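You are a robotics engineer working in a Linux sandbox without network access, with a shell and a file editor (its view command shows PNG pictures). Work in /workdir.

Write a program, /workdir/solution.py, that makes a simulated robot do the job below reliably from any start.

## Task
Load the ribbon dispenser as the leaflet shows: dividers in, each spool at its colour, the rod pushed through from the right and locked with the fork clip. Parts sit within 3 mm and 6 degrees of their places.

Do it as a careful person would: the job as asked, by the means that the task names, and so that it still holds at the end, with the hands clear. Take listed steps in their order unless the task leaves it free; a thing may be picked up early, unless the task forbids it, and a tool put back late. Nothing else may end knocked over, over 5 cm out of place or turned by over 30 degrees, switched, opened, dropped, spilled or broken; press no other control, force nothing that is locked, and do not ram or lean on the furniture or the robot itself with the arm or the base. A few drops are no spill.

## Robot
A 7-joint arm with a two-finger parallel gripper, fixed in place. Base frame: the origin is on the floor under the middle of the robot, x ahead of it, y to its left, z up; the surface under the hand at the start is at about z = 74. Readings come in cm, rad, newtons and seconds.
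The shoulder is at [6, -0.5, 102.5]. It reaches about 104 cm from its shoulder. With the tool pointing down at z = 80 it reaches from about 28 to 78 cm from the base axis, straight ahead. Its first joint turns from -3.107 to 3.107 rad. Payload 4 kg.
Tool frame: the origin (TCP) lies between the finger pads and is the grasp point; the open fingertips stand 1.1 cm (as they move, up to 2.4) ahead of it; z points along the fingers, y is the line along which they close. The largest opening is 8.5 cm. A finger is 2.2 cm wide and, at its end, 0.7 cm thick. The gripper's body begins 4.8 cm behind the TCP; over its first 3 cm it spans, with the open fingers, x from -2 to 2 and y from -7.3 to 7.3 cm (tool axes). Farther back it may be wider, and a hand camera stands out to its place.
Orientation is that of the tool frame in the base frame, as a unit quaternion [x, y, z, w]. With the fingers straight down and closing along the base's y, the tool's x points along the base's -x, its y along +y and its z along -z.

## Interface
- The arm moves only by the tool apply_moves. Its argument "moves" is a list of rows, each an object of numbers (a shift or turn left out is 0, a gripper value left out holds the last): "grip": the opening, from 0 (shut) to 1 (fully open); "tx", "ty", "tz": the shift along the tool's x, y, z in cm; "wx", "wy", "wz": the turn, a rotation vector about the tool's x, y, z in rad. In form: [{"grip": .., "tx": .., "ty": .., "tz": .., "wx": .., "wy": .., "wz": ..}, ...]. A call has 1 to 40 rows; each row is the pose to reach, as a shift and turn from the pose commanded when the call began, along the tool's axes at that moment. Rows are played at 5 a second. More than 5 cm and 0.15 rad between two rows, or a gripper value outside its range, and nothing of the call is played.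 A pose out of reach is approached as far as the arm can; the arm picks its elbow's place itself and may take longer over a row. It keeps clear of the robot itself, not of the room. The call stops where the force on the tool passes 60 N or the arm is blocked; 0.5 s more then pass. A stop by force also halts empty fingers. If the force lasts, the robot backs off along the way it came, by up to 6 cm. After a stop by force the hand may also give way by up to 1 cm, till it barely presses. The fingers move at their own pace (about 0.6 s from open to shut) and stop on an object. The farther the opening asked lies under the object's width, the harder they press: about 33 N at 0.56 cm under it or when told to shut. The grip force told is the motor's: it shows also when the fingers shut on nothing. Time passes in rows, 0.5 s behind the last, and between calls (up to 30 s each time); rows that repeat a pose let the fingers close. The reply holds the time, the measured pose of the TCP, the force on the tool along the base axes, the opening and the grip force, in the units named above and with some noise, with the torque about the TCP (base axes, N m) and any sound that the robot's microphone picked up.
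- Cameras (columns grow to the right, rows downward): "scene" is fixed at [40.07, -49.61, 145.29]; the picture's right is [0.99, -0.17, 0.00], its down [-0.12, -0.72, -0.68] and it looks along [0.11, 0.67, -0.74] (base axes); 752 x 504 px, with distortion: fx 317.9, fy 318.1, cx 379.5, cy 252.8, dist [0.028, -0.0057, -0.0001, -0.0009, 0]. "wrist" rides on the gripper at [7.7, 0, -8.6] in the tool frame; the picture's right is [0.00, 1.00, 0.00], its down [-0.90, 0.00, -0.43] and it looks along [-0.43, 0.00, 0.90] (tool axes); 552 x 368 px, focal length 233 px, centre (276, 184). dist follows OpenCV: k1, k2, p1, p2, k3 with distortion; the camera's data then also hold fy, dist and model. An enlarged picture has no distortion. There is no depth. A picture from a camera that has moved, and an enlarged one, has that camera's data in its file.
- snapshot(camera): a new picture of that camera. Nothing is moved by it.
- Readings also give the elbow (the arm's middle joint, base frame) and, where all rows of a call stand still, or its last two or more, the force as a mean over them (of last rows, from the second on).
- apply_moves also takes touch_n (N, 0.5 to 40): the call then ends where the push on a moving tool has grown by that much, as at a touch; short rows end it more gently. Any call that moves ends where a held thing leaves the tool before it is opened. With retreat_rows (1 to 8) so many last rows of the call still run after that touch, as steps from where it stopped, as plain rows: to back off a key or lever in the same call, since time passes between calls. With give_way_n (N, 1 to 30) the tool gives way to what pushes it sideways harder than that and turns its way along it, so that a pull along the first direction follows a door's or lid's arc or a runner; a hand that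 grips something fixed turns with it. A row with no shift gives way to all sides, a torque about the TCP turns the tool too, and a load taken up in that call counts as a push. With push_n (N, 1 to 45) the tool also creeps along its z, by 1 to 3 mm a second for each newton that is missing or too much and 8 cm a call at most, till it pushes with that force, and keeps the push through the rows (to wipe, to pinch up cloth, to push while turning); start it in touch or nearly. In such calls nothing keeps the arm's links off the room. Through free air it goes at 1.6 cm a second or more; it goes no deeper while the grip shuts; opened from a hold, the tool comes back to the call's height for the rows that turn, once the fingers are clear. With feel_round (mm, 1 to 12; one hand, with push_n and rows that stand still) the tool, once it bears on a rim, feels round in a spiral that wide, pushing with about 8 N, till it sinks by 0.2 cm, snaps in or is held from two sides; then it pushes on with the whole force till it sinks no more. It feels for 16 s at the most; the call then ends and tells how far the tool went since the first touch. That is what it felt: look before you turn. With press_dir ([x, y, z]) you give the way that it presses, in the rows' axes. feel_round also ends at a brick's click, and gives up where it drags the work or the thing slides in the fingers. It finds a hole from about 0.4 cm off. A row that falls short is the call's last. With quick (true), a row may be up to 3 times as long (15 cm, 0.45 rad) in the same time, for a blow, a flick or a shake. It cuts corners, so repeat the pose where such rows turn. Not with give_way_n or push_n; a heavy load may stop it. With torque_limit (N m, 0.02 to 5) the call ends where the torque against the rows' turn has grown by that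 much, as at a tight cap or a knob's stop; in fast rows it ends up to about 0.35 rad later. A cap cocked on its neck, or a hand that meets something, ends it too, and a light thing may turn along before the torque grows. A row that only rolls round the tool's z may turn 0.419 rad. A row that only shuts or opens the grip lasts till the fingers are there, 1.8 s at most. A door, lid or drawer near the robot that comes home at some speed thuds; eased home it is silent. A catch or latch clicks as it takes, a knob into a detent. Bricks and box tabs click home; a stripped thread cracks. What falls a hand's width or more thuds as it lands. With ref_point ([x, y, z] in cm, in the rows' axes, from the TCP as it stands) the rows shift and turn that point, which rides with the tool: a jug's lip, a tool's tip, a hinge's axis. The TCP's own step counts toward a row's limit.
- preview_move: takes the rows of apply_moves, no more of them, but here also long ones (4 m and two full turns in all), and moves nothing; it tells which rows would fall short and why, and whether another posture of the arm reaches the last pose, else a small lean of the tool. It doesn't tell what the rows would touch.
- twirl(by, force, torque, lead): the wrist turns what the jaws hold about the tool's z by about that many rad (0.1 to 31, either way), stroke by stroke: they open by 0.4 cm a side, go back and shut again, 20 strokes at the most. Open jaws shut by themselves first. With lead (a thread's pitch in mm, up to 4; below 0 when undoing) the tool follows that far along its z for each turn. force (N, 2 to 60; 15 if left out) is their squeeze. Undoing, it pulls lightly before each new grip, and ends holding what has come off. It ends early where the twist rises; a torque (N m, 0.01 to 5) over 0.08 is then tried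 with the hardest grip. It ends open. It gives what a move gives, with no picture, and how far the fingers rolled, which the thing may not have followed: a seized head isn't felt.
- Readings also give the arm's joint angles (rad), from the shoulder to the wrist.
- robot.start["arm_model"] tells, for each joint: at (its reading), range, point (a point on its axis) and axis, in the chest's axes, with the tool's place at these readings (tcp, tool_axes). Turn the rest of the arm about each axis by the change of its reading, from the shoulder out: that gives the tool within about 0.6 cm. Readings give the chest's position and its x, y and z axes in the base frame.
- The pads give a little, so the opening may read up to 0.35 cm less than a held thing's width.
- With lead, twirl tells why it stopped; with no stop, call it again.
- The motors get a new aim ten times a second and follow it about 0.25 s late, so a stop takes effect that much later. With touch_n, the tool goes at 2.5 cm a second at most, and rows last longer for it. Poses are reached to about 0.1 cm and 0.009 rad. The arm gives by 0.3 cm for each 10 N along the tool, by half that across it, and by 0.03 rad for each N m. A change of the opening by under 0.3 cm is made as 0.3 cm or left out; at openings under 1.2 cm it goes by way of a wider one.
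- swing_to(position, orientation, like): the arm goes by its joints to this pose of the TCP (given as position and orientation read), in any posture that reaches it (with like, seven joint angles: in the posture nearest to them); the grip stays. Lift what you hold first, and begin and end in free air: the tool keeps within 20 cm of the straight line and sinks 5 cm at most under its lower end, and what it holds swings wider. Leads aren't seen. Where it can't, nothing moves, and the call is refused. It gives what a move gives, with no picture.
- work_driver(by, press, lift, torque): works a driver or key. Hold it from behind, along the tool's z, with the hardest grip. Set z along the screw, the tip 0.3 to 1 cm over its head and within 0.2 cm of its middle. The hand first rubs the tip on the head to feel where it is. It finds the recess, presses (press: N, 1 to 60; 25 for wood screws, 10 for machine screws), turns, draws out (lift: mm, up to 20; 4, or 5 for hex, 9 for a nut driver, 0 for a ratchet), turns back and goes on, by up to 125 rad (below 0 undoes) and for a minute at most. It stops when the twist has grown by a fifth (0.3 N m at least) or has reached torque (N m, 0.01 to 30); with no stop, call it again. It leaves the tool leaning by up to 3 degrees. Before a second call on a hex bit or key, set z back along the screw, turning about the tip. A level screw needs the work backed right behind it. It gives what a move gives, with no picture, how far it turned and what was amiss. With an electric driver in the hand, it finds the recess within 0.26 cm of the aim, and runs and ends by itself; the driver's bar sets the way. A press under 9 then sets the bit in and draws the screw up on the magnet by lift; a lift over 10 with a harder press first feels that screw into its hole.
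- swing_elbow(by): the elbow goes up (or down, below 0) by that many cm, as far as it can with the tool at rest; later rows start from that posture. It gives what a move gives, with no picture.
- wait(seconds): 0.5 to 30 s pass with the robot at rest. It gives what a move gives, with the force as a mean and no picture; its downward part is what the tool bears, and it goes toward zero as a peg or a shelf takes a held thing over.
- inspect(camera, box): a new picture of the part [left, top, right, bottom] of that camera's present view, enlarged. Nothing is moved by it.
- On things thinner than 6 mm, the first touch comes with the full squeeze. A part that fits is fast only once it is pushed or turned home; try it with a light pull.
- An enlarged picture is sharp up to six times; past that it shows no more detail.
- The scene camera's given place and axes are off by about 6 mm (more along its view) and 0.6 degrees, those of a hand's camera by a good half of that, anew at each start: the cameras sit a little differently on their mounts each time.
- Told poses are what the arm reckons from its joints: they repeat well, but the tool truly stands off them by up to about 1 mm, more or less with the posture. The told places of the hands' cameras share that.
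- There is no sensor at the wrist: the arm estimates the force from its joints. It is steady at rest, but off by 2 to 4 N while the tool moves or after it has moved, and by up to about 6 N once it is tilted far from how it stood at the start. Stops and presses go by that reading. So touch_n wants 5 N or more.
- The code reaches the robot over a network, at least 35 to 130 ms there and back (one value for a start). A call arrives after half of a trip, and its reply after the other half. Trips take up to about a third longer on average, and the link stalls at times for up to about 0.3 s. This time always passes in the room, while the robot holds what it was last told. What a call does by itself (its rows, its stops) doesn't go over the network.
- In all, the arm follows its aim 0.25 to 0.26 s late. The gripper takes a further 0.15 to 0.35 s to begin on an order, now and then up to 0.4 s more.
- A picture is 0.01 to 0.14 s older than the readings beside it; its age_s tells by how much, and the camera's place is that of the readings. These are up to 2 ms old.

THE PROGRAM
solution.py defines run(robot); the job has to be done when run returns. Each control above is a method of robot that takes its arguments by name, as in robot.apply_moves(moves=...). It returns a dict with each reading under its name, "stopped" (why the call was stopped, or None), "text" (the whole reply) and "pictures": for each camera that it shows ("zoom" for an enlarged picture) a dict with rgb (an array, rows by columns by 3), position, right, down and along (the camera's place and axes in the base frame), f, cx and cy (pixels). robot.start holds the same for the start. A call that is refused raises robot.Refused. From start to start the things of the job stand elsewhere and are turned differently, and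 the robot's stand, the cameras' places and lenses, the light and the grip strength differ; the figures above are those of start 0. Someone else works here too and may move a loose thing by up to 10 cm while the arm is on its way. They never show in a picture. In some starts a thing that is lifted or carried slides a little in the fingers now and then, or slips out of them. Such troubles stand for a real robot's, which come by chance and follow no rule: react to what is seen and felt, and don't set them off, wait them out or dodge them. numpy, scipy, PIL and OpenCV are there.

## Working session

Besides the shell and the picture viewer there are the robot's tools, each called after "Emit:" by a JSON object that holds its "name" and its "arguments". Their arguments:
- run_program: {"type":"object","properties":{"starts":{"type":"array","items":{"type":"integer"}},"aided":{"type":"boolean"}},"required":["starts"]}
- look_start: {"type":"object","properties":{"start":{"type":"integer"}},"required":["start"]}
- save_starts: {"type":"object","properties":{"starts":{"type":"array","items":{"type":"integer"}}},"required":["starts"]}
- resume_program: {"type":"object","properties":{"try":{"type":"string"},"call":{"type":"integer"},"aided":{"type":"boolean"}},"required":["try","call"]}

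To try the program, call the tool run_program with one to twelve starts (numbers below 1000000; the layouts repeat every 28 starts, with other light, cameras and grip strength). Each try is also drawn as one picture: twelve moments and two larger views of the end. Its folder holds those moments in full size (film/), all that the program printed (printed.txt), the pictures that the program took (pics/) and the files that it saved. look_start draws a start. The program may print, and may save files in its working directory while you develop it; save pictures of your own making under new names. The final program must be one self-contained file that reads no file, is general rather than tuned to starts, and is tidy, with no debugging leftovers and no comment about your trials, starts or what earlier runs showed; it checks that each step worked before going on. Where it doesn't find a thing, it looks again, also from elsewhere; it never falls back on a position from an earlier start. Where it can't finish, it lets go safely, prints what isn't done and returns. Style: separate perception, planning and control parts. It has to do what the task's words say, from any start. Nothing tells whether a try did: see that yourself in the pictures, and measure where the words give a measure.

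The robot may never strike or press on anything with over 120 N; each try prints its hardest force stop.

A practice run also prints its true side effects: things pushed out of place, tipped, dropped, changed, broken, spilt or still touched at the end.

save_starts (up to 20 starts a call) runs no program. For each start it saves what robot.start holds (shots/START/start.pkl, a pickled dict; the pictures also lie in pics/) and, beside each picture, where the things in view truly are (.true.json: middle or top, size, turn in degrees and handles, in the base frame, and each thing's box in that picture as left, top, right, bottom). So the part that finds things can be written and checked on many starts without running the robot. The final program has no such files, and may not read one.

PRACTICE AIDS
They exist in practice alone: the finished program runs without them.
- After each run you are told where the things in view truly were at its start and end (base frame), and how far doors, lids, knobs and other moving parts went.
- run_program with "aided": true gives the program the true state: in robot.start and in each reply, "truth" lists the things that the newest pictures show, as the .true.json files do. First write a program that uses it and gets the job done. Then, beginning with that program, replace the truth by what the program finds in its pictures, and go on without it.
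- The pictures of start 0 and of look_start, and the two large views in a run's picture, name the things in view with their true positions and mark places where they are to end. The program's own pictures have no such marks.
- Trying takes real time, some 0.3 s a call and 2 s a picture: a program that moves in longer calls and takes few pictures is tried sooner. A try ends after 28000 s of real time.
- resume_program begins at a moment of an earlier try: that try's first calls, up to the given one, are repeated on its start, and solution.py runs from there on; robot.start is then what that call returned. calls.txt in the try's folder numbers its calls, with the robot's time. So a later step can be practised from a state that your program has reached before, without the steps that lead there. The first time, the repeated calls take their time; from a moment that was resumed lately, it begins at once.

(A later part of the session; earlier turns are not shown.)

View /workdir/pics/m1.png

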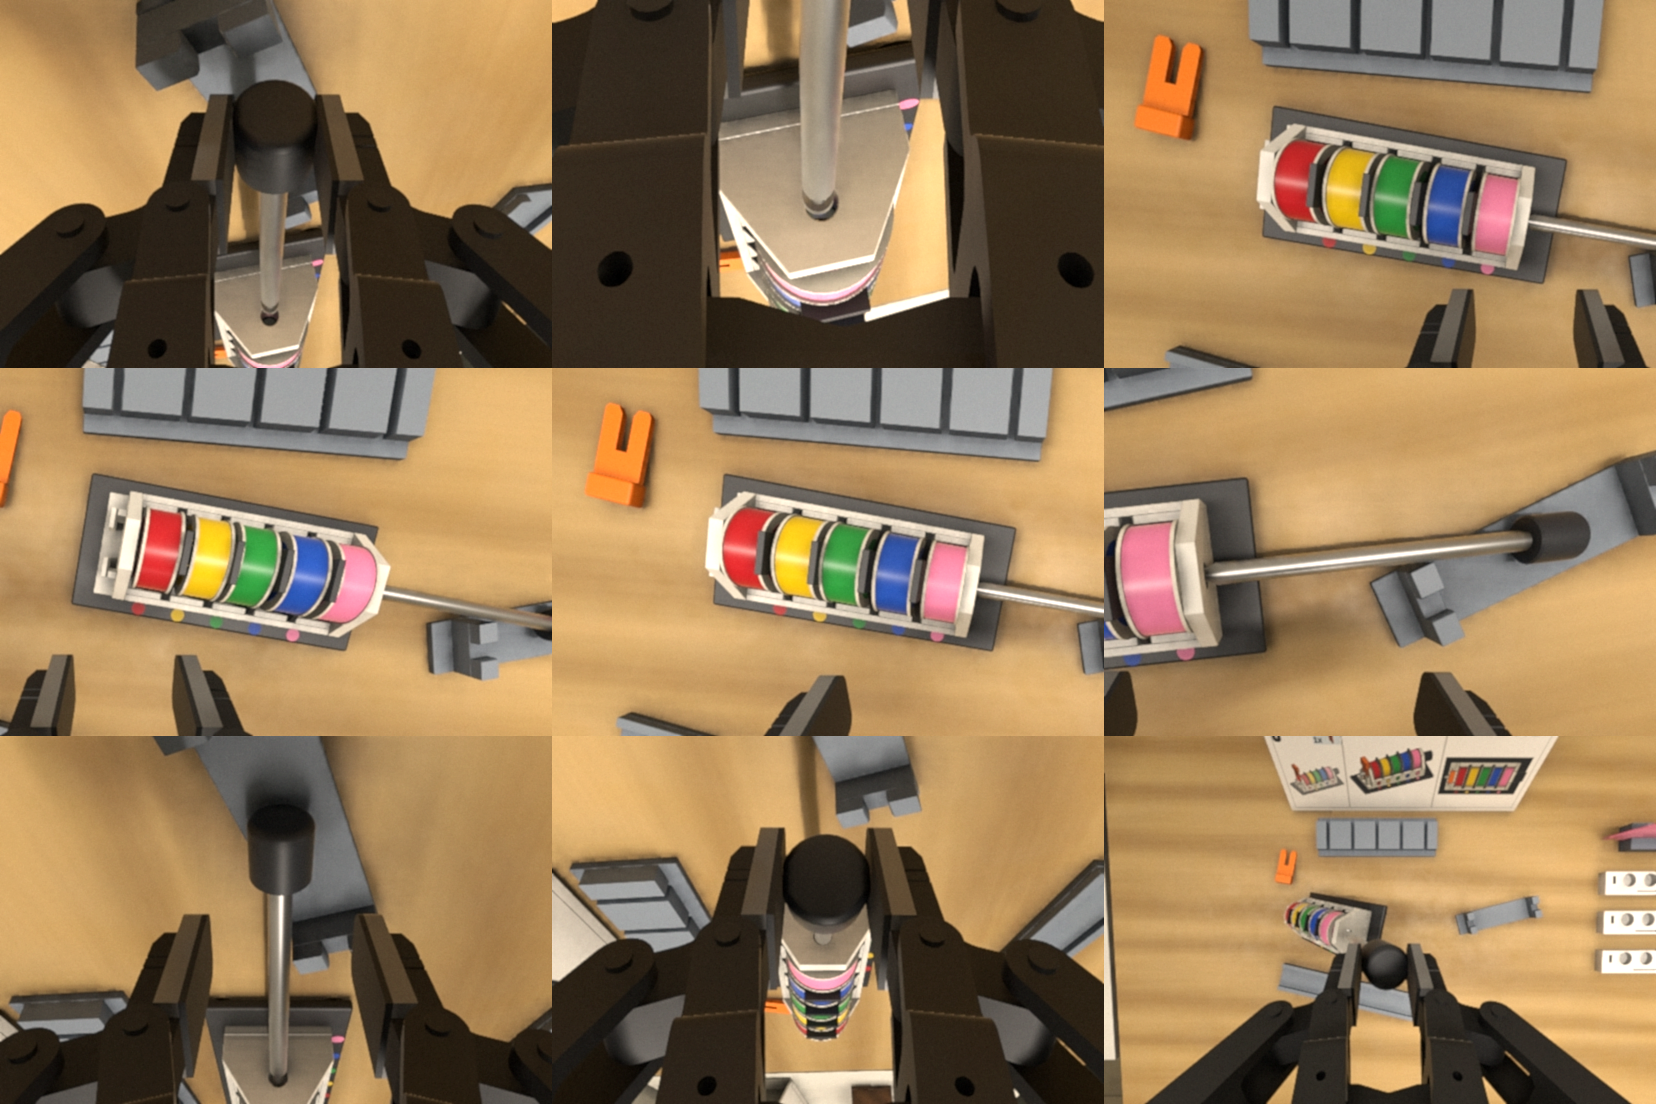

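```bash
cd /workdir; for f in $(grep -l draw_rod_out runs/*/log.txt); do echo "== $f"; grep -B4 "^draw_rod_out" $f | grep -v "fit#" | cut -c1-100; done; echo; grep -h -B1 -A0 "let_go.*lean \(1[5-9]\|2[0-9]\) " runs/03[02]*/log.txt | cut -c1-90 | head -70
```

```text
== runs/032_start348/log.txt
   glide @246 touch off [-0.01  0.9   0.17] F [-1.8, 0.9, 3.9] 
   glide @247 touch off [-0.02  0.88  0.19] F [-1.6, 1.7, 1.9] 
   glide @249 touch off [0.01 0.87 0.16] F [-0.5, 2.1, 1.6] 
   glide @251 touch off [0.03 0.87 0.39] F [0.0, 0.4, 1.1] 
draw_rod_out @251 t424 
== runs/032_start355/log.txt
   glide @246 touch off [-0.12 -0.92  0.13] F [0.4, -1.2, 0.3] 
   glide @247 touch off [-0.12 -0.9   0.15] F [0.2, -0.6, -0.1] 
   glide @249 touch off [-0.05 -0.9   0.08] F [0.3, -0.2, 0.2] 
   glide @251 touch off [-0.02 -0.88  0.3 ] F [0.4, 0.0, 2.8] 
draw_rod_out @251 t397 
--
   glide @268 touch off [-0.09 -1.36  0.24] F [-0.6, 1.6, 3.0] 
   glide @269 touch off [-0.07 -0.95  0.25] F [0.2, -1.2, 3.4] 
   glide @271 touch off [-0.08 -0.92  0.07] F [0.9, -1.0, 0.6] 
   glide @273 touch off [-0.06 -0.93  0.46] F [0.9, 0.4, 0.2] 
draw_rod_out @273 t445 
--
   glide @297 touch off [ 0.   -0.91  0.46] F [-0.3, -2.4, 1.5] 
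   glide @298 touch off [-0.01 -0.88  0.48] F [0.3, -1.9, -0.4] 
   glide @300 touch off [ 0.02 -0.86  0.41] F [-0.2, -0.8, -1.2] 
   glide @302 touch off [ 0.   -0.86  0.68] F [-0.7, -0.5, -0.8] 
draw_rod_out @302 t502 

   fit#287 measure_fixture dispenser [86, 87] d [-0.07 0.01 -0.05 | -0.0 0.0 0.2] e0.63 t0
let_go @246 t423 lean 23 left [-0.03 -0.22 0.06 | -0.4 0.1 -0.1]
--
   fit#272 measure_fixture dispenser [88, 89] d [0.01 -0.09 0.03 | -0.0 -0.0 0.0] e0.64 t0
let_go @250 t425 lean 22 left [0.06 -0.12 -0.00 | -0.5 0.1 0.1]
--
   fit#374 measure_fixture dispenser [100, 101] d [0.10 0.07 0.01 | 0.0 0.0 0.0] e0.59 t0.
let_go @274 t482 lean 28 left [-0.07 -0.19 -0.01 | -0.3 -0.1 -0.5]
--
   fit#255 measure_fixture dispenser [86, 87] d [0.13 0.00 0.01 | -0.0 -0.0 -0.0] e0.66 t0
let_go @246 t420 lean 23 left [0.02 -0.24 0.01 | -0.4 -0.3 -0.3]
--
   glide @246 touch off [ 0.01 -0.78  0.01] F [0.8, -3.2, 1.7] 
let_go @246 t404 lean 29 left [0.00 -0.25 0.00 | -0.4 -0.3 -0.2]
--
   fit#279 measure_fixture dispenser [86, 87] d [0.05 -0.05 0.14 | -0.0 0.0 0.0] e0.71 t0.
let_go @246 t404 lean 23 left [-0.01 -0.05 -0.09 | -0.1 -0.1 -0.0]
--
   fit#258 measure_fixture dispenser [86, 87] d [-0.01 -0.09 0.13 | -0.0 0.0 0.0] e0.68 t0
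let_go @247 t412 lean 23 left [-0.07 -0.08 -0.10 | -0.5 -0.2 -0.2]
--
   fit#385 measure_fixture dispenser [101, 102] d [-0.02 0.05 0.03 | 0.0 0.0 -0.0] e0.71 t
let_go @284 t486 lean 21 left [-0.07 -0.18 -0.00 | -0.4 -0.0 -0.2]
--
   fit#260 measure_fixture dispenser [86, 87] d [-0.03 0.03 0.03 | 0.0 0.0 0.3] e0.64 t0.6
let_go @246 t403 lean 22 left [-0.04 -0.19 0.04 | -0.4 -0.0 -0.2]
--
   fit#369 measure_fixture dispenser [100, 101] d [0.01 0.06 -0.01 | 0.0 0.0 0.2] e0.68 t0
let_go @274 t446 lean 20 left [0.01 -0.27 -0.00 | -0.7 0.1 -0.0]
--
   glide @299 touch off [ 0.06 -0.02  0.69] F [-0.5, 0.5, 0.0] 
let_go @299 t487 lean 23 left [-0.05 -0.03 -0.05 | -1.7 0.4 0.2]
--
   glide @250 touch off [ 0.13 -0.68  0.06] F [0.5, -2.0, -2.0] 
let_go @250 t407 lean 26 left [-0.04 -0.20 -0.03 | -0.3 10.0 -0.0]
--
   glide @246 touch off [-0.01 -0.62  0.11] F [-0.1, -0.9, -0.1] 
let_go @246 t409 lean 20 left [-0.06 -0.19 0.09 | -0.3 9.8 -0.1]
--
   fit#269 measure_fixture dispenser [86, 87] d [-0.07 -0.01 0.02 | -0.0 -0.0 -0.1] e0.60 
let_go @246 t406 lean 20 left [-0.03 -0.14 0.03 | -0.4 10.2 0.1]
--
   glide @246 touch off [ 0.03 -0.67  0.06] F [-1.0, -1.1, 0.0] 
let_go @246 t408 lean 19 left [0.00 -0.16 0.02 | -0.3 -0.2 -0.2]
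--
   glide @285 touch off [  0.22 -14.35   1.95] F [-1.3, -3.1, 1.4] 
let_go @287 t466 lean 22 left [0.01 -4.69 -0.06 | -0.3 0.1 -0.0]
--
   glide @331 touch off [-0.01  0.28 -0.09] F [-1.5, 0.5, 0.8] 
let_go @331 t536 lean 21 left [0.01 0.06 0.03 | -0.1 -0.1 0.1]
--
   fit#383 measure_fixture dispenser [104, 105] d [-0.06 0.03 -0.00 | 0.0 0.0 0.2] e0.66 t
let_go @283 t481 lean 19 left [0.00 -0.13 0.02 | -0.4 -0.3 -0.2]
--
   glide @246 touch off [-0.04 -0.66 -0.03] F [0.5, -2.7, 0.9] 
let_go @246 t415 lean 21 left [0.01 -0.16 0.01 | -0.2 0.4 -0.1]
--
   glide @337 touch off [0.27 3.22 0.96] F [1.1, 1.9, -1.0] 
let_go @339 t552 lean 19 left [-0.03 -15.90 -0.02 | -0.1 -0.1 -0.1]
--
   glide @249 touch off [-0.18 -0.68 -0.02] F [3.0, 0.2, -0.6] 
let_go @249 t408 lean 21 left [-0.08 -0.22 0.19 | -1.5 9.9 -0.5]
--
   glide @246 touch off [-0.15  0.6   0.08] F [0.6, 2.5, -0.1] 
let_go @246 t418 lean 21 left [0.05 -0.18 0.02 | -0.7 -0.0 0.1]
--
   glide @334 touch off [-0.05 -0.76  0.13] F [0.0, -0.7, 1.7] 
let_go @334 t545 lean 20 left [0.00 -0.22 0.04 | -0.8 -0.4 -0.1]
--
   glide @246 touch off [-0.04  0.76  0.07] F [0.1, 0.9, 0.4] 
```

```bash
cd /workdir; cat > solution.py <<'E'
def run(robot):
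    robot.apply_moves(moves=[{"grip":0.45}]*3)
    robot.apply_moves(moves=[{"tz":-3},{"tz":-6}])
E
sed -n 1,166p src/d_fit.py; grep -n "def fit_held_rod" -A22 src/e_find.py; grep -n "def grounded" -A26 src/e_find.py;  grep -n "def attitudes" -A22 src/e_find.py; grep -n "def find_seated" -A22 src/e_find.py; grep -n "^SLACK\|^END_ON\|^NEAR_BY\|^ASKEW\|^EDGE_ON\|def slack_of" -A2 src/*.py
```

```text
# --------------------------------------------------------------------------
# Perception, part 2: fitting a shape's edges to pictures
# --------------------------------------------------------------------------

class Trace:
    """The visible edges of a placed shape in one view, and the steps of shade across them."""

    def __init__(self, view, shape, T, hiders, most=500):
        self.view = view
        towards = place(inv(T), view.eye) - shape.point
        first, second = (np.sum(n * towards, 1) > 0 for n in (shape.n1, shape.n2))
        outline = (first != second) & shape.convex
        drawn = np.where(shape.sharp, first | second | (~shape.convex & (shape.tone != "line")), outline)
        index = np.flatnonzero(drawn & view.shows(view.project(place(T, shape.point))))
        index = index[np.random.default_rng(0).permutation(len(index))[:2 * most]]
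        lifted = place(T, shape.point[index] + 0.04 * shape.away[index])
        index = index[view.unhidden(lifted, [(shape, T), *hiders])][:most]
        self.points, self.outline, self.tone = place(T, shape.point[index]), outline[index], shape.tone[index]
        self.pixels = view.project(self.points)
        along, away = (view.project(place(T, shape.point[index] + 0.01 * d[index])) - self.pixels
                       for d in (shape.along, shape.away))
        self.normal = unit(along)[:, ::-1] * (1, -1)
        self.normal[np.sum(self.normal * away, 1) < 0] *= -1

    def __len__(self):
        return len(self.points)

    def slopes(self, frame):
        """Pixels that each edge moves for a small shift and turn of the shape in this frame."""
        R = self.view.camera[:3, :3]
        p = (self.points - self.view.eye) @ R
        pull = np.c_[self.normal, -np.sum(self.normal * p[:, :2], 1) / p[:, 2]]
        pull = (pull * self.view.focal / p[:, 2:]) @ R.T @ frame[:3, :3]
        return np.c_[pull, np.cross(place(inv(frame), self.points), pull)]

    def steps(self, reach, count):
        """Offsets and strengths of the clearest steps within reach pixels of each edge."""
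        offsets = np.arange(-reach - 3, reach + 4)
        line = self.pixels[:, None] + offsets[:, None] * self.normal[:, None]
        aside = self.normal[:, None, ::-1] * (1, -1)
        shades = sum(self.view.sample(self.view.shades, line + k * aside) for k in (-2, 0, 2)) / 3
        rise = np.linalg.norm(shades[:, 2:] - shades[:, :-2], axis=2)[:, 1:-1]
        before, middle, after = rise[:, :-2], rise[:, 1:-1], rise[:, 2:]
        peak = (middle > before) & (middle >= after) & self.view.shows(line[:, 3:-3], 1)
        where = offsets[3:-3] + (after - before) / np.maximum(4 * middle - 2 * (before + after), 1e-6) * peak
        strength = peak * middle ** 2 / (middle ** 2 + 0.05 ** 2)
        for tone in set(self.tone[self.outline]) - set(VAGUE_TONES):
            rows = self.outline & (self.tone == tone)
            likeness = self.view.sample(self.view.tone(tone), line[rows])
            strength[rows] *= (0.4 + 0.6 * likeness[:, :-6]) * (1 - 0.25 * likeness[:, 6:])
        best = np.argsort(-strength, axis=1)[:, :count]
        return np.take_along_axis(where, best, 1), np.take_along_axis(strength, best, 1)


def search_steps(slopes, where, strength, reach):
    """The motion, within -1 to 1 on each axis, that lays most edges on steps."""
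    rng = np.random.default_rng(0)
    grid, rows = np.arange(-reach, reach + 0.5, 0.5), np.arange(len(slopes))
    size = np.sqrt(np.mean(slopes ** 2, axis=0))
    trials = rng.uniform(-1, 1, (2500, len(size))) * rng.uniform(0.3, 1, (2500, 1)) ** 0.5
    for blur in np.geomspace(max(reach / 8, 1.5), 1.0, 5):
        table = np.max(strength[..., None] * np.exp(-0.5 * ((grid - where[..., None]) / blur) ** 2), axis=1)
        columns = np.clip(np.round((trials @ slopes.T + reach) * 2), 0, len(grid) - 1).astype(int)
        score = table[rows, columns].mean(1) * (1 - 0.04 * np.sum(trials ** 2, 1))
        leaders = trials[np.argsort(-score)[:40]]
        scatter = np.minimum(0.8 * blur / np.maximum(size, 1e-6), 0.25)
        trials = np.clip(np.repeat(leaders, 25, 0) + rng.normal(size=(1000, len(size))) * scatter, -1, 1)
        trials[::25] = leaders
    return leaders[0] * (size > 0)


def settle_steps(slopes, where, strength, so_far):
    """A robust least squares motion onto the nearest steps, held back by what was known."""
    motion, rows = np.zeros(slopes.shape[1]), np.arange(len(slopes))
    for blur in (2.0, 1.5, 1.2, 1.0, 0.8, 0.8):
        pull = strength * np.exp(-0.5 * ((where - (slopes @ motion)[:, None]) / blur) ** 2)
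        best = pull.argmax(1)
        weighted = slopes * pull[rows, best, None] / 4
        motion = np.linalg.solve(weighted.T @ slopes + np.eye(len(motion)),
                                 weighted.T @ where[rows, best] - so_far)
    return motion


def leeway(x, y, z, about_x, about_y, about_z):
    """How far a pose may be off along (cm) and about (degrees) the axes of a frame."""
    return np.r_[x, y, z, np.radians([about_x, about_y, about_z])]


@dataclass
class Fit:
    pose: np.ndarray
    edges: float = 0.0
    tones: float = 0.0
    seen: float = 0.0

    @property
    def quality(self):
        return self.edges * self.tones


def judge(shape, T, views, hiders=()):
    """How well do the outline and the tones of a placed shape agree with the views?"""
    hits, likeness, areas, whole = [], [], [], 1e-6
    for view in views:
        trace = Trace(view, shape, T, hiders)
        if trace.outline.any():
            where, strength = trace.steps(4, 3)
            blur = max(1.2, 0.04 * view.pixels_per_cm(T[:3, 3]))
            hits += list(np.max(strength * np.exp(-0.5 * (where / blur) ** 2), axis=1)[trace.outline])
        eye = place(inv(T), view.eye)
        area = np.sum(unit(eye - shape.skin) * shape.skin_normal, 1)
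        lifted = shape.skin + 0.03 * shape.skin_normal
        front = (area > 0) & ~np.isin(shape.skin_tone, VAGUE_TONES)
        front[front] = ~shape.blocks(lifted[front], eye)
        whole += area[front].sum()
        front[front] = view.unhidden(place(T, lifted[front]), hiders)
        for tone in set(shape.skin_tone[front]):
            rows = front & (shape.skin_tone == tone)
            likeness += list(view.sample(view.tone(tone), view.project(place(T, shape.skin[rows]))[None])[0])
            areas += list(area[rows])
    if len(hits) < 8 or len(areas) < 3:
        return Fit(T)
    return Fit(T, float(np.mean(hits)), float(np.average(likeness, weights=areas)), sum(areas) / whole)


def fit_shape(shape, T, views, slack, hiders=(), frame=None):
    """Move a placed shape onto its edges in the views, within a slack about its middle or a frame."""
    frame = T @ shift(*shape.middle) if frame is None else frame
    local, so_far = inv(frame) @ T, np.zeros(6)
    for share in (1.0, 0.3, 0, 0):
        traces = [t for t in (Trace(v, shape, frame @ local, hiders, 250 if share else 500)
                              for v in views) if len(t)]
        if sum(map(len, traces)) < 12:
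            return Fit(T)
        slopes = np.vstack([t.slopes(frame) for t in traces]) * slack
        reach = int(np.clip(share * np.percentile(np.linalg.norm(slopes, axis=1), 90) + 3, 5, 70))
        where, strength = map(np.vstack, zip(*(t.steps(reach, 7) for t in traces)))
        if share:
            motion = share * search_steps(share * slopes, where, strength, reach)
        else:
            motion = settle_steps(slopes, where, strength, so_far)
        frame, so_far = frame @ nudge(motion * slack), so_far + motion
    return judge(shape, frame @ local, views, hiders)


def calibrate_mount(mount, dispenser, views, hiders):
    """The camera's true place on the hand and the dispenser's pose, from views with the hand turned apart."""
    slack = np.r_[leeway(0.4, 0.4, 0.5, 0.5, 0.5, 0.5), leeway(0.5, 0.5, 0, 0.15, 0.15, 2)]
    so_far, dispenser = np.zeros(12), on_table(dispenser)
    apparent = [fit_shape(DISPENSER, dispenser, [view], leeway(1.2, 1.2, 1.2, 0.7, 0.7, 2), hiders) for view in views]
    for reach in (None, 8, 5, 5, 5):
        traces = [Trace(view, DISPENSER, dispenser, hiders) for view in views]
        slopes = np.vstack([np.c_[-t.slopes(t.view.camera), t.slopes(dispenser)] for t in traces]) * slack
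        if reach is None:
            offsets = [t.slopes(dispenser) @ difference(inv(dispenser) @ fit.pose) for t, fit in zip(traces, apparent)]
            weighted = slopes.T * np.repeat([fit.edges ** 8 for fit in apparent], [len(t) for t in traces])
            motion = np.linalg.solve(weighted @ slopes + np.eye(12), weighted @ np.concatenate(offsets))
        else:
            motion = settle_steps(slopes, *map(np.vstack, zip(*(t.steps(reach, 7) for t in traces))), so_far)
        so_far += motion
        mount, dispenser = mount @ nudge((motion * slack)[:6]), dispenser @ nudge((motion * slack)[6:])
        for view in views:
            view.camera = view.tool @ mount
    return mount, dispenser
256:def fit_held_rod(T, views, pivot):
257-    """The rod's even sides do not tell how it has swung between the pads, so its tip is sought."""
258-    for swings in (np.arange(-12, 12, 0.25), np.arange(-2, 2, 0.125)):
259-        poses = [pivot @ turn(EY, swing) @ turn(EZ, aside) @ inv(pivot) @ T
260-                 for swing in swings for aside in (-0.3, 0, 0.3)]
261-        T = max(poses, key=lambda U: sum(tip_shown(view, U) for view in views))
262-        fit = fit_shape(ROD, T, views, leeway(0.2, 0.05, 0.2, 0.4, 0.6, 0.6), frame=pivot)
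263-        T = fit.pose
264-    return fit if max(tip_shown(view, T) for view in views) > 0.2 else Fit(T)
265-
266-
267-def dot_votes(views, dispenser, rows):
268-    """For each bay and colour, how well the bay's dots in these rows show that colour."""
269-    votes = np.zeros((len(BAY_Y), len(COLOURS)))
270-    for view, (x, z) in product(views, rows):
271-        points = place(dispenser, [(x, y, z) for y in BAY_Y])
272-        seen = view.unhidden(points, [(DISPENSER, dispenser)])
273-        for k, colour in enumerate(COLOURS):
274-            votes[:, k] += seen * view.sample(view.tone(colour), view.project(points)[None])[0]
275-    return votes
276-
277-
278-def dots_shown(views, dispenser):
34:def grounded(part, T, views, hiders):
35-    """The pose of a part on the table; its height, and its tilt if it lies free, are surer than the views."""
36-    flat, height = laid_flat(part, T), place(T, part.shape.corners)[:, 2].min() - TABLE_Z
37-    lies_free = abs(T[2, 1]) > 0.96 and clearance(part.shape, raised(flat, 0.4), hiders) > 0.35
38-    if height > (0.8 if lies_free else 0.25):
39-        return T
40-    T = flat if lies_free else raised(T, -height)
41-    level_frame = shift(*place(T, part.shape.middle))
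42-    return fit_shape(part.shape, T, views, leeway(0.3, 0.3, 0, 0, 0, 2), hiders, level_frame).pose
43-
44-
45-def slack_of(part, along, degrees):
46-    """The leeway of a part, which has none about the axis of a round one."""
47-    swing = degrees * min(4 / part.shape.radius, 1)
48-    return leeway(along, along, along, swing, 0 if part.kind in ("spool", "rod") else degrees, swing)
49-
50-
51-def surround(thing, margin):
52-    """The corners of a box round a thing."""
53-    return place(thing.pose, list(product(*zip(thing.shape.low - margin, thing.shape.high + margin))))
54-
55-
56-def facing_like(T, earlier):
57-    """A pose or its half turn, whichever lies nearer to an earlier one."""
58-    return T if earlier is None or T[:3, 0] @ earlier[:3, 0] > 0 else T @ turn(EZ, 180)
59-
60-
326:def attitudes(kind):
327-    """The ways a part may lie: first those on a level top, then those leaning on something."""
328-    if kind == "rod":
329-        return [[facing(d, 0) for e in slopes for d in directions(e, 90)]
330-                for slopes in ((-3,), (-26, -18, -10, -3, 5, 13, 21, 29))]
331-    edgeways = directions(0, 12, 180)
332-    leaning = directions(70, 8) + directions(50, 12) + directions(25, 14)
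333-    if kind == "spool":
334-        return [[facing(d, 0) for d in [EZ] + edgeways + leaning]]
335-    return [[facing(EZ, spin) for spin in range(0, 360, 10)],
336-            [facing(d, spin) for d in [EZ] + edgeways + leaning for spin in range(0, 360, 20)]]
233:def find_seated(part, seats, views, placed):
234-    """The pose of a part that sits in one of the seats."""
235-    def likeness(T):
236-        points = place(T, part.shape.skin[part.shape.skin_tone == part.tone])
237-        return np.prod([view.sample(view.tone(part.tone), view.project(points)[None]).mean() for view in views])
238-
239-    likely = [T for T in sorted(seats, key=likeness, reverse=True)[:4] if likeness(T) > 0.05]
240-    fits = [fit_shape(part.shape, T, views, slack_of(part, 0.6, 6), placed) for T in likely]
241-    return best_free(part.shape, fits, placed)
242-
243-
244-def tip_shown(view, T):
245-    """How well a view shows the groove near the rod's tip, and the sides that lead up to it."""
246-    trace = Trace(view, ROD, T, (), 2000)
247-    along, crosswise = place(inv(T), trace.points)[:, 1], np.abs(trace.normal[:, 1]) > 0.4
248-    groove, sides = crosswise & (along > ROD_LENGTH - 2.7), ~crosswise & (along > ROD_LENGTH - 6.5)
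249-    if groove.sum() < 5 or not sides.any():
250-        return 0.0
251-    where, strength = trace.steps(4, 3)
252-    hits = np.max(strength * np.exp(-0.5 * (where / 1.3) ** 2), axis=1)
253-    return hits[groove].mean() * np.sqrt(hits[sides].mean() + 0.1)
254-
255-
src/e_find.py:8:NEAR_BY = leeway(0.5, 0.5, 0.1, 0, 0, 2)
src/e_find.py:9:END_ON = leeway(0.4, 0.1, 0.3, 0, 0, 1.5)  # for the dispenser seen along its length
src/e_find.py-10-FREE = leeway(0.7, 0.7, 0.7, 12, 12, 12)
src/e_find.py:11:SLACK_IN_HAND = {"divider": leeway(0.6, 0.08, 0.6, 2, 10, 2), "spool": leeway(0.6, 0.08, 0.8, 0, 10, 3),
src/e_find.py-12-                 "rod": leeway(0.5, 0.08, 0.6, 0.7, 7, 1.5), "clip": leeway(0.6, 0.08, 0.6, 2, 10, 2)}
src/e_find.py:13:ASKEW = leeway(0.4, 0.1, 0.4, 10, 10, 8)
src/e_find.py:14:EDGE_ON = leeway(0.15, 0.1, 0.15, 0, 1, 0)  # for a divider held by its faces, which shows too little for more
src/e_find.py:15:SLACK_IN_SEAT = {"divider": leeway(0.1, 0.15, 0.5, 6, 3, 2), "spool": leeway(0.1, 0.15, 0.5, 5, 0, 3),
src/e_find.py-16-                 "rod": leeway(0.04, 0.6, 0.04, 0.2, 0, 0.2), "clip": leeway(0.06, 0.06, 0.8, 1, 1, 1)}
src/e_find.py-17-LEAST_EDGES = 0.33  # the share of its outline that a fixture has to show
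--
src/e_find.py:45:def slack_of(part, along, degrees):
src/e_find.py-46-    """The leeway of a part, which has none about the axis of a round one."""
src/e_find.py-47-    swing = degrees * min(4 / part.shape.radius, 1)
```

Emit:
{"name": "resume_program", "arguments": {"try": "032_start355", "call": 251}}

```text
start 355: the program ran to its end; ended at 399 s after 2 calls; force stops 0; side effects: none; picture: runs/033_start355/film.png
truly, at the start (base frame, cm): white ribbon dispenser middle [61.8, 3.7, 76.9], turned -96.0 degrees; red ribbon spool middle [42.5, 3.4, 77.1], turned 166.0 degrees; yellow ribbon spool middle [46.3, 19.1, 77.1], turned 166.0 degrees; green ribbon spool middle [41.2, -1.8, 77.1], turned 166.0 degrees; blue ribbon spool middle [45.0, 13.9, 77.1], turned 166.0 degrees; pink ribbon spool middle [43.7, 8.6, 77.1], turned 166.0 degrees; black divider middle [73.6, 7.5, 77.3], turned -90.0 degrees; black divider middle [73.6, 3.0, 77.3], turned -90.0 degrees; black divider middle [73.6, -1.5, 77.3], turned -90.0 degrees; black divider middle [73.6, -6.0, 77.3], turned -90.0 degrees; orange fork clip middle [68.0, 20.3, 74.5], turned 170.0 degrees; spindle rod middle [58.8, -21.1, 76.5], turned 14.0 degrees; spool rest middle [43.7, 8.6, 74.6], turned -104.0 degrees; blue sweet roll middle [40.8, 62.0, 77.8], turned -90.0 degrees; pink sweet roll middle [49.8, 62.0, 77.8], turned -90.0 degrees; yellow sweet roll middle [40.8, 68.0, 77.8], turned -90.0 degrees
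truly, at the end (base frame, cm): white ribbon dispenser middle [61.8, 3.7, 76.9], turned -96.0 degrees; red ribbon spool middle [62.4, 9.2, 78.0], turned 174.0 degrees; yellow ribbon spool middle [62.1, 6.4, 78.0], turned 174.0 degrees; green ribbon spool middle [61.8, 3.5, 78.0], turned 174.0 degrees; blue ribbon spool middle [61.5, 0.5, 78.0], turned 174.0 degrees; pink ribbon spool middle [61.2, -2.2, 78.0], turned -6.0 degrees; black divider middle [61.3, -0.8, 78.2], turned -96.0 degrees; black divider middle [61.7, 2.1, 78.2], turned -96.0 degrees; black divider middle [61.9, 4.9, 78.2], turned -96.0 degrees; black divider middle [62.2, 7.8, 78.2], turned -96.0 degrees; orange fork clip middle [68.0, 20.3, 74.5], turned 170.0 degrees; spindle rod middle [61.7, 3.2, 78.0], turned -6.0 degrees; rod rest middle [58.6, -20.0, 75.4], turned -76.0 degrees; divider rest middle [73.6, 3.0, 74.9], turned -90.0 degrees; spool rest middle [43.7, 8.6, 74.6], turned -104.0 degrees; leaflet middle [88.2, -2.0, 87.3], turned -90.0 degrees
```

```bash
cd /workdir; sed -n 300,434p runs/032_start355/log.txt | grep -v "fit#\|find_fixture \(rack\|spool\|rod\)" | cut -c1-130 | tail -42; grep -l "4.69" runs/032*/log.txt; f=$(grep -l " -4.69 " runs/032*/log.txt | head -1); grep -n -B14 -A12 " -4.69 " $f | cut -c1-130
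```

```text
take_stock @457 t794 
   find_fixture dispenser #948 [74.21 4.06 74.02 | 0.0 0.0 0.0] e0.33 t0.64 s0.67
SETBACK @465 the dispenser is not where it was
take_stock @465 t818 
   find_fixture dispenser #1022 [74.19 1.71 73.99 | 0.0 0.0 -0.0] e0.37 t0.53 s0.67
SETBACK @473 the dispenser is not where it was
take_stock @473 t836 
   find_fixture dispenser #1087 [74.25 2.56 74.00 | -0.0 -0.0 -179.9] e0.20 t0.54 s0.53
SETBACK @477 the dispenser was not found
take_stock @477 t841 
   find_fixture dispenser #1113 [74.29 1.92 74.02 | -0.0 -0.0 -180.0] e0.34 t0.59 s0.69
SETBACK @485 the dispenser is not where it was
take_stock @485 t868 
   find_fixture dispenser #1187 [74.25 1.70 73.98 | 0.0 0.0 0.0] e0.35 t0.61 s0.68
SETBACK @493 the dispenser is not where it was
take_stock @493 t886 
   find_fixture dispenser #1250 [56.39 -45.34 73.99 | 0.0 0.0 91.3] e0.20 t0.49 s0.53
SETBACK @497 the dispenser was not found
take_stock @497 t892 
   find_fixture dispenser #1276 [74.23 2.11 73.99 | -0.0 -0.0 -179.9] e0.34 t0.52 s0.68
SETBACK @505 the dispenser is not where it was
take_stock @505 t916 
   find_fixture dispenser #1350 [74.23 1.78 73.99 | 0.0 0.0 0.0] e0.36 t0.59 s0.68
SETBACK @513 the dispenser is not where it was
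take_stock @513 t935 
   find_fixture dispenser #1416 [56.31 -46.18 74.00 | 0.0 0.0 83.7] e0.23 t0.51 s0.52
SETBACK @517 the dispenser was not found
take_stock @517 t939 
   find_fixture dispenser #1442 [74.29 1.97 74.02 | -0.0 -0.0 -179.9] e0.35 t0.63 s0.68
SETBACK @525 the dispenser is not where it was
take_stock @525 t966 
   find_fixture dispenser #1516 [74.27 1.74 73.99 | 0.0 0.0 0.0] e0.35 t0.54 s0.67
SETBACK @533 the dispenser is not where it was
take_stock @533 t984 
   find_fixture dispenser #1582 [34.42 58.60 74.03 | 0.0 0.0 90.0] e0.21 t0.53 s0.58
SETBACK @537 the dispenser was not found
take_stock @537 t989 
   find_fixture dispenser #1608 [74.21 2.24 73.99 | 0.0 0.0 179.9] e0.34 t0.55 s0.68
SETBACK @545 the dispenser is not where it was
finish @545 t1015 
   glide @548 touch off [-0.05 -0.33  2.18] F [0.3, 1.8, 1.2] 
cpu 285 calls 551 pics 195
runs/032_start347/log.txt
runs/032_start348/log.txt
208-   glide @259 touch off [  0.74 -17.86   1.17] F [1.2, 0.1, 4.3] 
209-   glide @261 touch off [  0.28 -17.86   1.34] F [-0.5, -0.1, 1.4] 
210-   glide @263 touch off [  0.46 -17.98   1.08] F [-0.6, -0.9, 1.1] 
211-   glide @265 touch off [  0.56 -17.8    2.01] F [-1.3, 0.1, 0.9] 
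212-   glide @267 touch off [  0.97 -17.78   1.93] F [0.7, 0.1, 0.2] 
213-   glide @269 touch off [  0.33 -17.84   2.08] F [-2.5, -0.6, 2.6] 
214-   glide @271 touch off [  0.63 -17.38   1.92] F [-2.5, -0.6, 3.5] 
215-   glide @273 touch off [  0.68 -17.39   2.47] F [-1.2, -1.6, 1.6] 
216-   glide @275 touch off [  0.87 -16.95   2.47] F [1.8, 1.5, 3.5] 
217-   glide @277 touch off [  0.43 -16.38   2.6 ] F [0.2, 1.9, 4.3] 
218-   glide @279 touch off [  0.54 -15.32   2.06] F [-1.2, 0.2, 2.5] 
219-   glide @281 touch off [  0.7  -14.38   2.55] F [-2.1, 0.7, 4.4] 
220-   glide @283 touch off [  1.   -14.33   2.15] F [1.8, -1.1, 1.5] 
221-   glide @285 touch off [  0.22 -14.35   1.95] F [-1.3, -3.1, 1.4] 
222:let_go @287 t466 lean 22 left [0.01 -4.69 -0.06 | -0.3 0.1 -0.0]
223-   fit#259 measure_fixture dispenser [89, 90] d [-0.10 -0.13 0.11 | 0.0 0.0 -0.0] e0.82 t0.84 s0.49
224-   fit#260 measure rod [89, 90] d [0.01 0.47 -0.03 | 0.1 0.0 0.1] e0.73 t0.91 s1.00
225-   fit#261 measure rod [90] d [0.02 -0.05 -0.02 | -0.0 0.0 0.0] e0.84 t0.93 s1.00
226-SETBACK @293 the rod is not in its seat
227-take_stock @294 t477 
228-   find_fixture dispenser #286 [60.42 -14.10 73.99 | -0.0 -0.0 -178.6] e0.75 t0.50 s1.00
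229-   find_fixture rack #302 [72.92 -13.04 73.98 | -0.0 -0.0 -176.6] e0.68 t0.97 s0.88
230-   find_fixture spool_rest #314 [48.90 -9.93 74.01 | 0.0 0.0 172.1] e0.61 t0.98 s0.88
231-   find_fixture rod_rest #324 [47.78 -35.20 73.99 | 0.0 0.0 154.1] e0.60 t0.94 s0.82
232-   fit#325 look_over dispenser [93, 94] d [-0.00 0.04 0.01 | 0.0 0.0 -0.2] e0.83 t0.84 s0.48
233-   find_seated rod #329 [60.13 -2.18 77.88 | 0.0 -1.2 -178.2] e0.75 t0.91 s1.00
234-   fit#330 look_over dispenser [93, 94] d [-0.00 0.00 0.00 | 0.0 0.0 0.0] e0.83 t0.84 s0.48
```

```bash
cd /workdir; sed -n 1,60p src/e_find.py; grep -n "def facing" -A10 src/a_geometry.py;  grep -n "def find_loose" -A30 src/e_find.py; grep -n "^def " src/a_geometry.py
```

```text
# --------------------------------------------------------------------------
# Perception, part 3: finding things
# --------------------------------------------------------------------------

ON_TABLE = leeway(0.8, 0.8, 0.05, 0, 0, 5)
NEAR_BY = leeway(0.5, 0.5, 0.1, 0, 0, 2)
END_ON = leeway(0.4, 0.1, 0.3, 0, 0, 1.5)  # for the dispenser seen along its length
FREE = leeway(0.7, 0.7, 0.7, 12, 12, 12)
SLACK_IN_HAND = {"divider": leeway(0.6, 0.08, 0.6, 2, 10, 2), "spool": leeway(0.6, 0.08, 0.8, 0, 10, 3),
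                 "rod": leeway(0.5, 0.08, 0.6, 0.7, 7, 1.5), "clip": leeway(0.6, 0.08, 0.6, 2, 10, 2)}
ASKEW = leeway(0.4, 0.1, 0.4, 10, 10, 8)
EDGE_ON = leeway(0.15, 0.1, 0.15, 0, 1, 0)  # for a divider held by its faces, which shows too little for more
SLACK_IN_SEAT = {"divider": leeway(0.1, 0.15, 0.5, 6, 3, 2), "spool": leeway(0.1, 0.15, 0.5, 5, 0, 3),
                 "rod": leeway(0.04, 0.6, 0.04, 0.2, 0, 0.2), "clip": leeway(0.06, 0.06, 0.8, 1, 1, 1)}
LEAST_EDGES = 0.33  # the share of its outline that a fixture has to show
LEAST_EDGES_AND_TONES = {"divider": (0.35, 0.6), "spool": (0.4, 0.3), "rod": (0.35, 0.7), "clip": (0.38, 0.1)}
FINEST_SCALE = 36  # pixels per cm


def is_convincing(part, fit, strictness=1.0):
    edges, tones = LEAST_EDGES_AND_TONES[part.kind]
    return fit.edges > strictness * edges and fit.tones > tones


def laid_flat(part, T):
    """The pose in which a flat part lies on the table that is nearest to this one."""
    flat = turn(EZ, heading(T[:3, 2]) + 90) @ LYING[part.kind] @ turn(EZ, 0 if T[2, 1] > 0 else 180)
    x, y, _ = place(T, part.shape.middle) - place(flat, part.shape.middle)
    return shift(x, y, TABLE_Z) @ flat


def grounded(part, T, views, hiders):
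    """The pose of a part on the table; its height, and its tilt if it lies free, are surer than the views."""
    flat, height = laid_flat(part, T), place(T, part.shape.corners)[:, 2].min() - TABLE_Z
    lies_free = abs(T[2, 1]) > 0.96 and clearance(part.shape, raised(flat, 0.4), hiders) > 0.35
    if height > (0.8 if lies_free else 0.25):
        return T
    T = flat if lies_free else raised(T, -height)
    level_frame = shift(*place(T, part.shape.middle))
    return fit_shape(part.shape, T, views, leeway(0.3, 0.3, 0, 0, 0, 2), hiders, level_frame).pose


def slack_of(part, along, degrees):
    """The leeway of a part, which has none about the axis of a round one."""
    swing = degrees * min(4 / part.shape.radius, 1)
    return leeway(along, along, along, swing, 0 if part.kind in ("spool", "rod") else degrees, swing)


def surround(thing, margin):
    """The corners of a box round a thing."""
    return place(thing.pose, list(product(*zip(thing.shape.low - margin, thing.shape.high + margin))))


def facing_like(T, earlier):
    """A pose or its half turn, whichever lies nearer to an earlier one."""
    return T if earlier is None or T[:3, 0] @ earlier[:3, 0] > 0 else T @ turn(EZ, 180)


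202:def find_loose(shape, tone, attitudes, views, near, placed):
203-    """The pose of a part that lies in any of the attitudes with its patch of tone near a point."""
204-    twins = [(other, U) for other, U in placed if other is shape]
205-    matchers = [Matcher(view, tone, near, 2.5, 5.0, cover(view, twins), explained(view, placed, tone))
206-                for view in views]
207-    patch = np.mean([solid.middle for solid in shape.solids if solid.tone != "metal"], axis=0)
208-    guesses = []
209-    for R in attitudes:
210-        T = moved(R, near - place(R, patch))
211-        scores, pixels = zip(*(matcher.best(shape, T) for matcher in matchers))
212-        middle = place(T, shape.middle)
213-        middle_seen = crossing([matcher.view for matcher in matchers], pixels, middle)
214-        miss = max(np.linalg.norm(m.view.project(middle_seen) - p) / m.scale for m, p in zip(matchers, pixels))
215-        T = moved(T, middle_seen - middle)
216-        sunk = max(TABLE_Z - 0.5 - place(T, shape.corners)[:, 2].min(), 0)
217-        guesses.append((np.mean(scores) - 0.3 * miss - 0.1 * sunk, T))
218-    guesses = [T for _, T in sorted(guesses, key=lambda guess: -guess[0])]
219-    slack = FREE * np.r_[1, 1, 1, [min(4 / shape.radius, 1)] * 3]
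220-    fits = [fit_shape(shape, T, views, slack, placed) for T in distinct(shape, guesses, 6, 0.9)]
221-    best = max(fits, key=lambda fit: fit.quality * min(fit.seen, 0.6) + min(clearance(shape, fit.pose, placed) + 0.3, 0)
222-               + min(novelty(shape, fit.pose, tone, views, placed) - 0.5, 0))
223-    best = best_free(shape, [best, fit_shape(shape, best.pose, views, slack, placed)], placed)
224-    return best if best.edges and novelty(shape, best.pose, tone, views, placed) > 0.3 else Fit(None)
225-
226-
227-def best_free(shape, fits, placed):
228-    """The best of the fits that are not a second sight of something known."""
229-    return max((fit for fit in fits if not overlaps(shape, fit.pose, placed)),
230-               key=lambda fit: fit.quality, default=Fit(None))
231-
232-
8:def unit(v):
13:def pose(R=None, t=(0, 0, 0)):
21:def shift(x=0.0, y=0.0, z=0.0):
25:def turn(axis, degrees):
29:def nudge(v):
34:def difference(T):
39:def place(T, points):
43:def moved(T, by):
48:def raised(T, by):
52:def angle_between(a, b):
56:def heading(v):
104:def _lift(outline, axis, at):
108:def prism(outline, axis, lo, hi, tone):
112:def box(x0, x1, y0, y1, z0, z1, tone):
116:def circle(radius, centre=(0, 0), n=32):
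121:def cone(axis, lo, hi, r_lo, r_hi, tone, n=32):
126:def ring(axis, at, facing, centre, radius):
133:def mirrored(outline):
```

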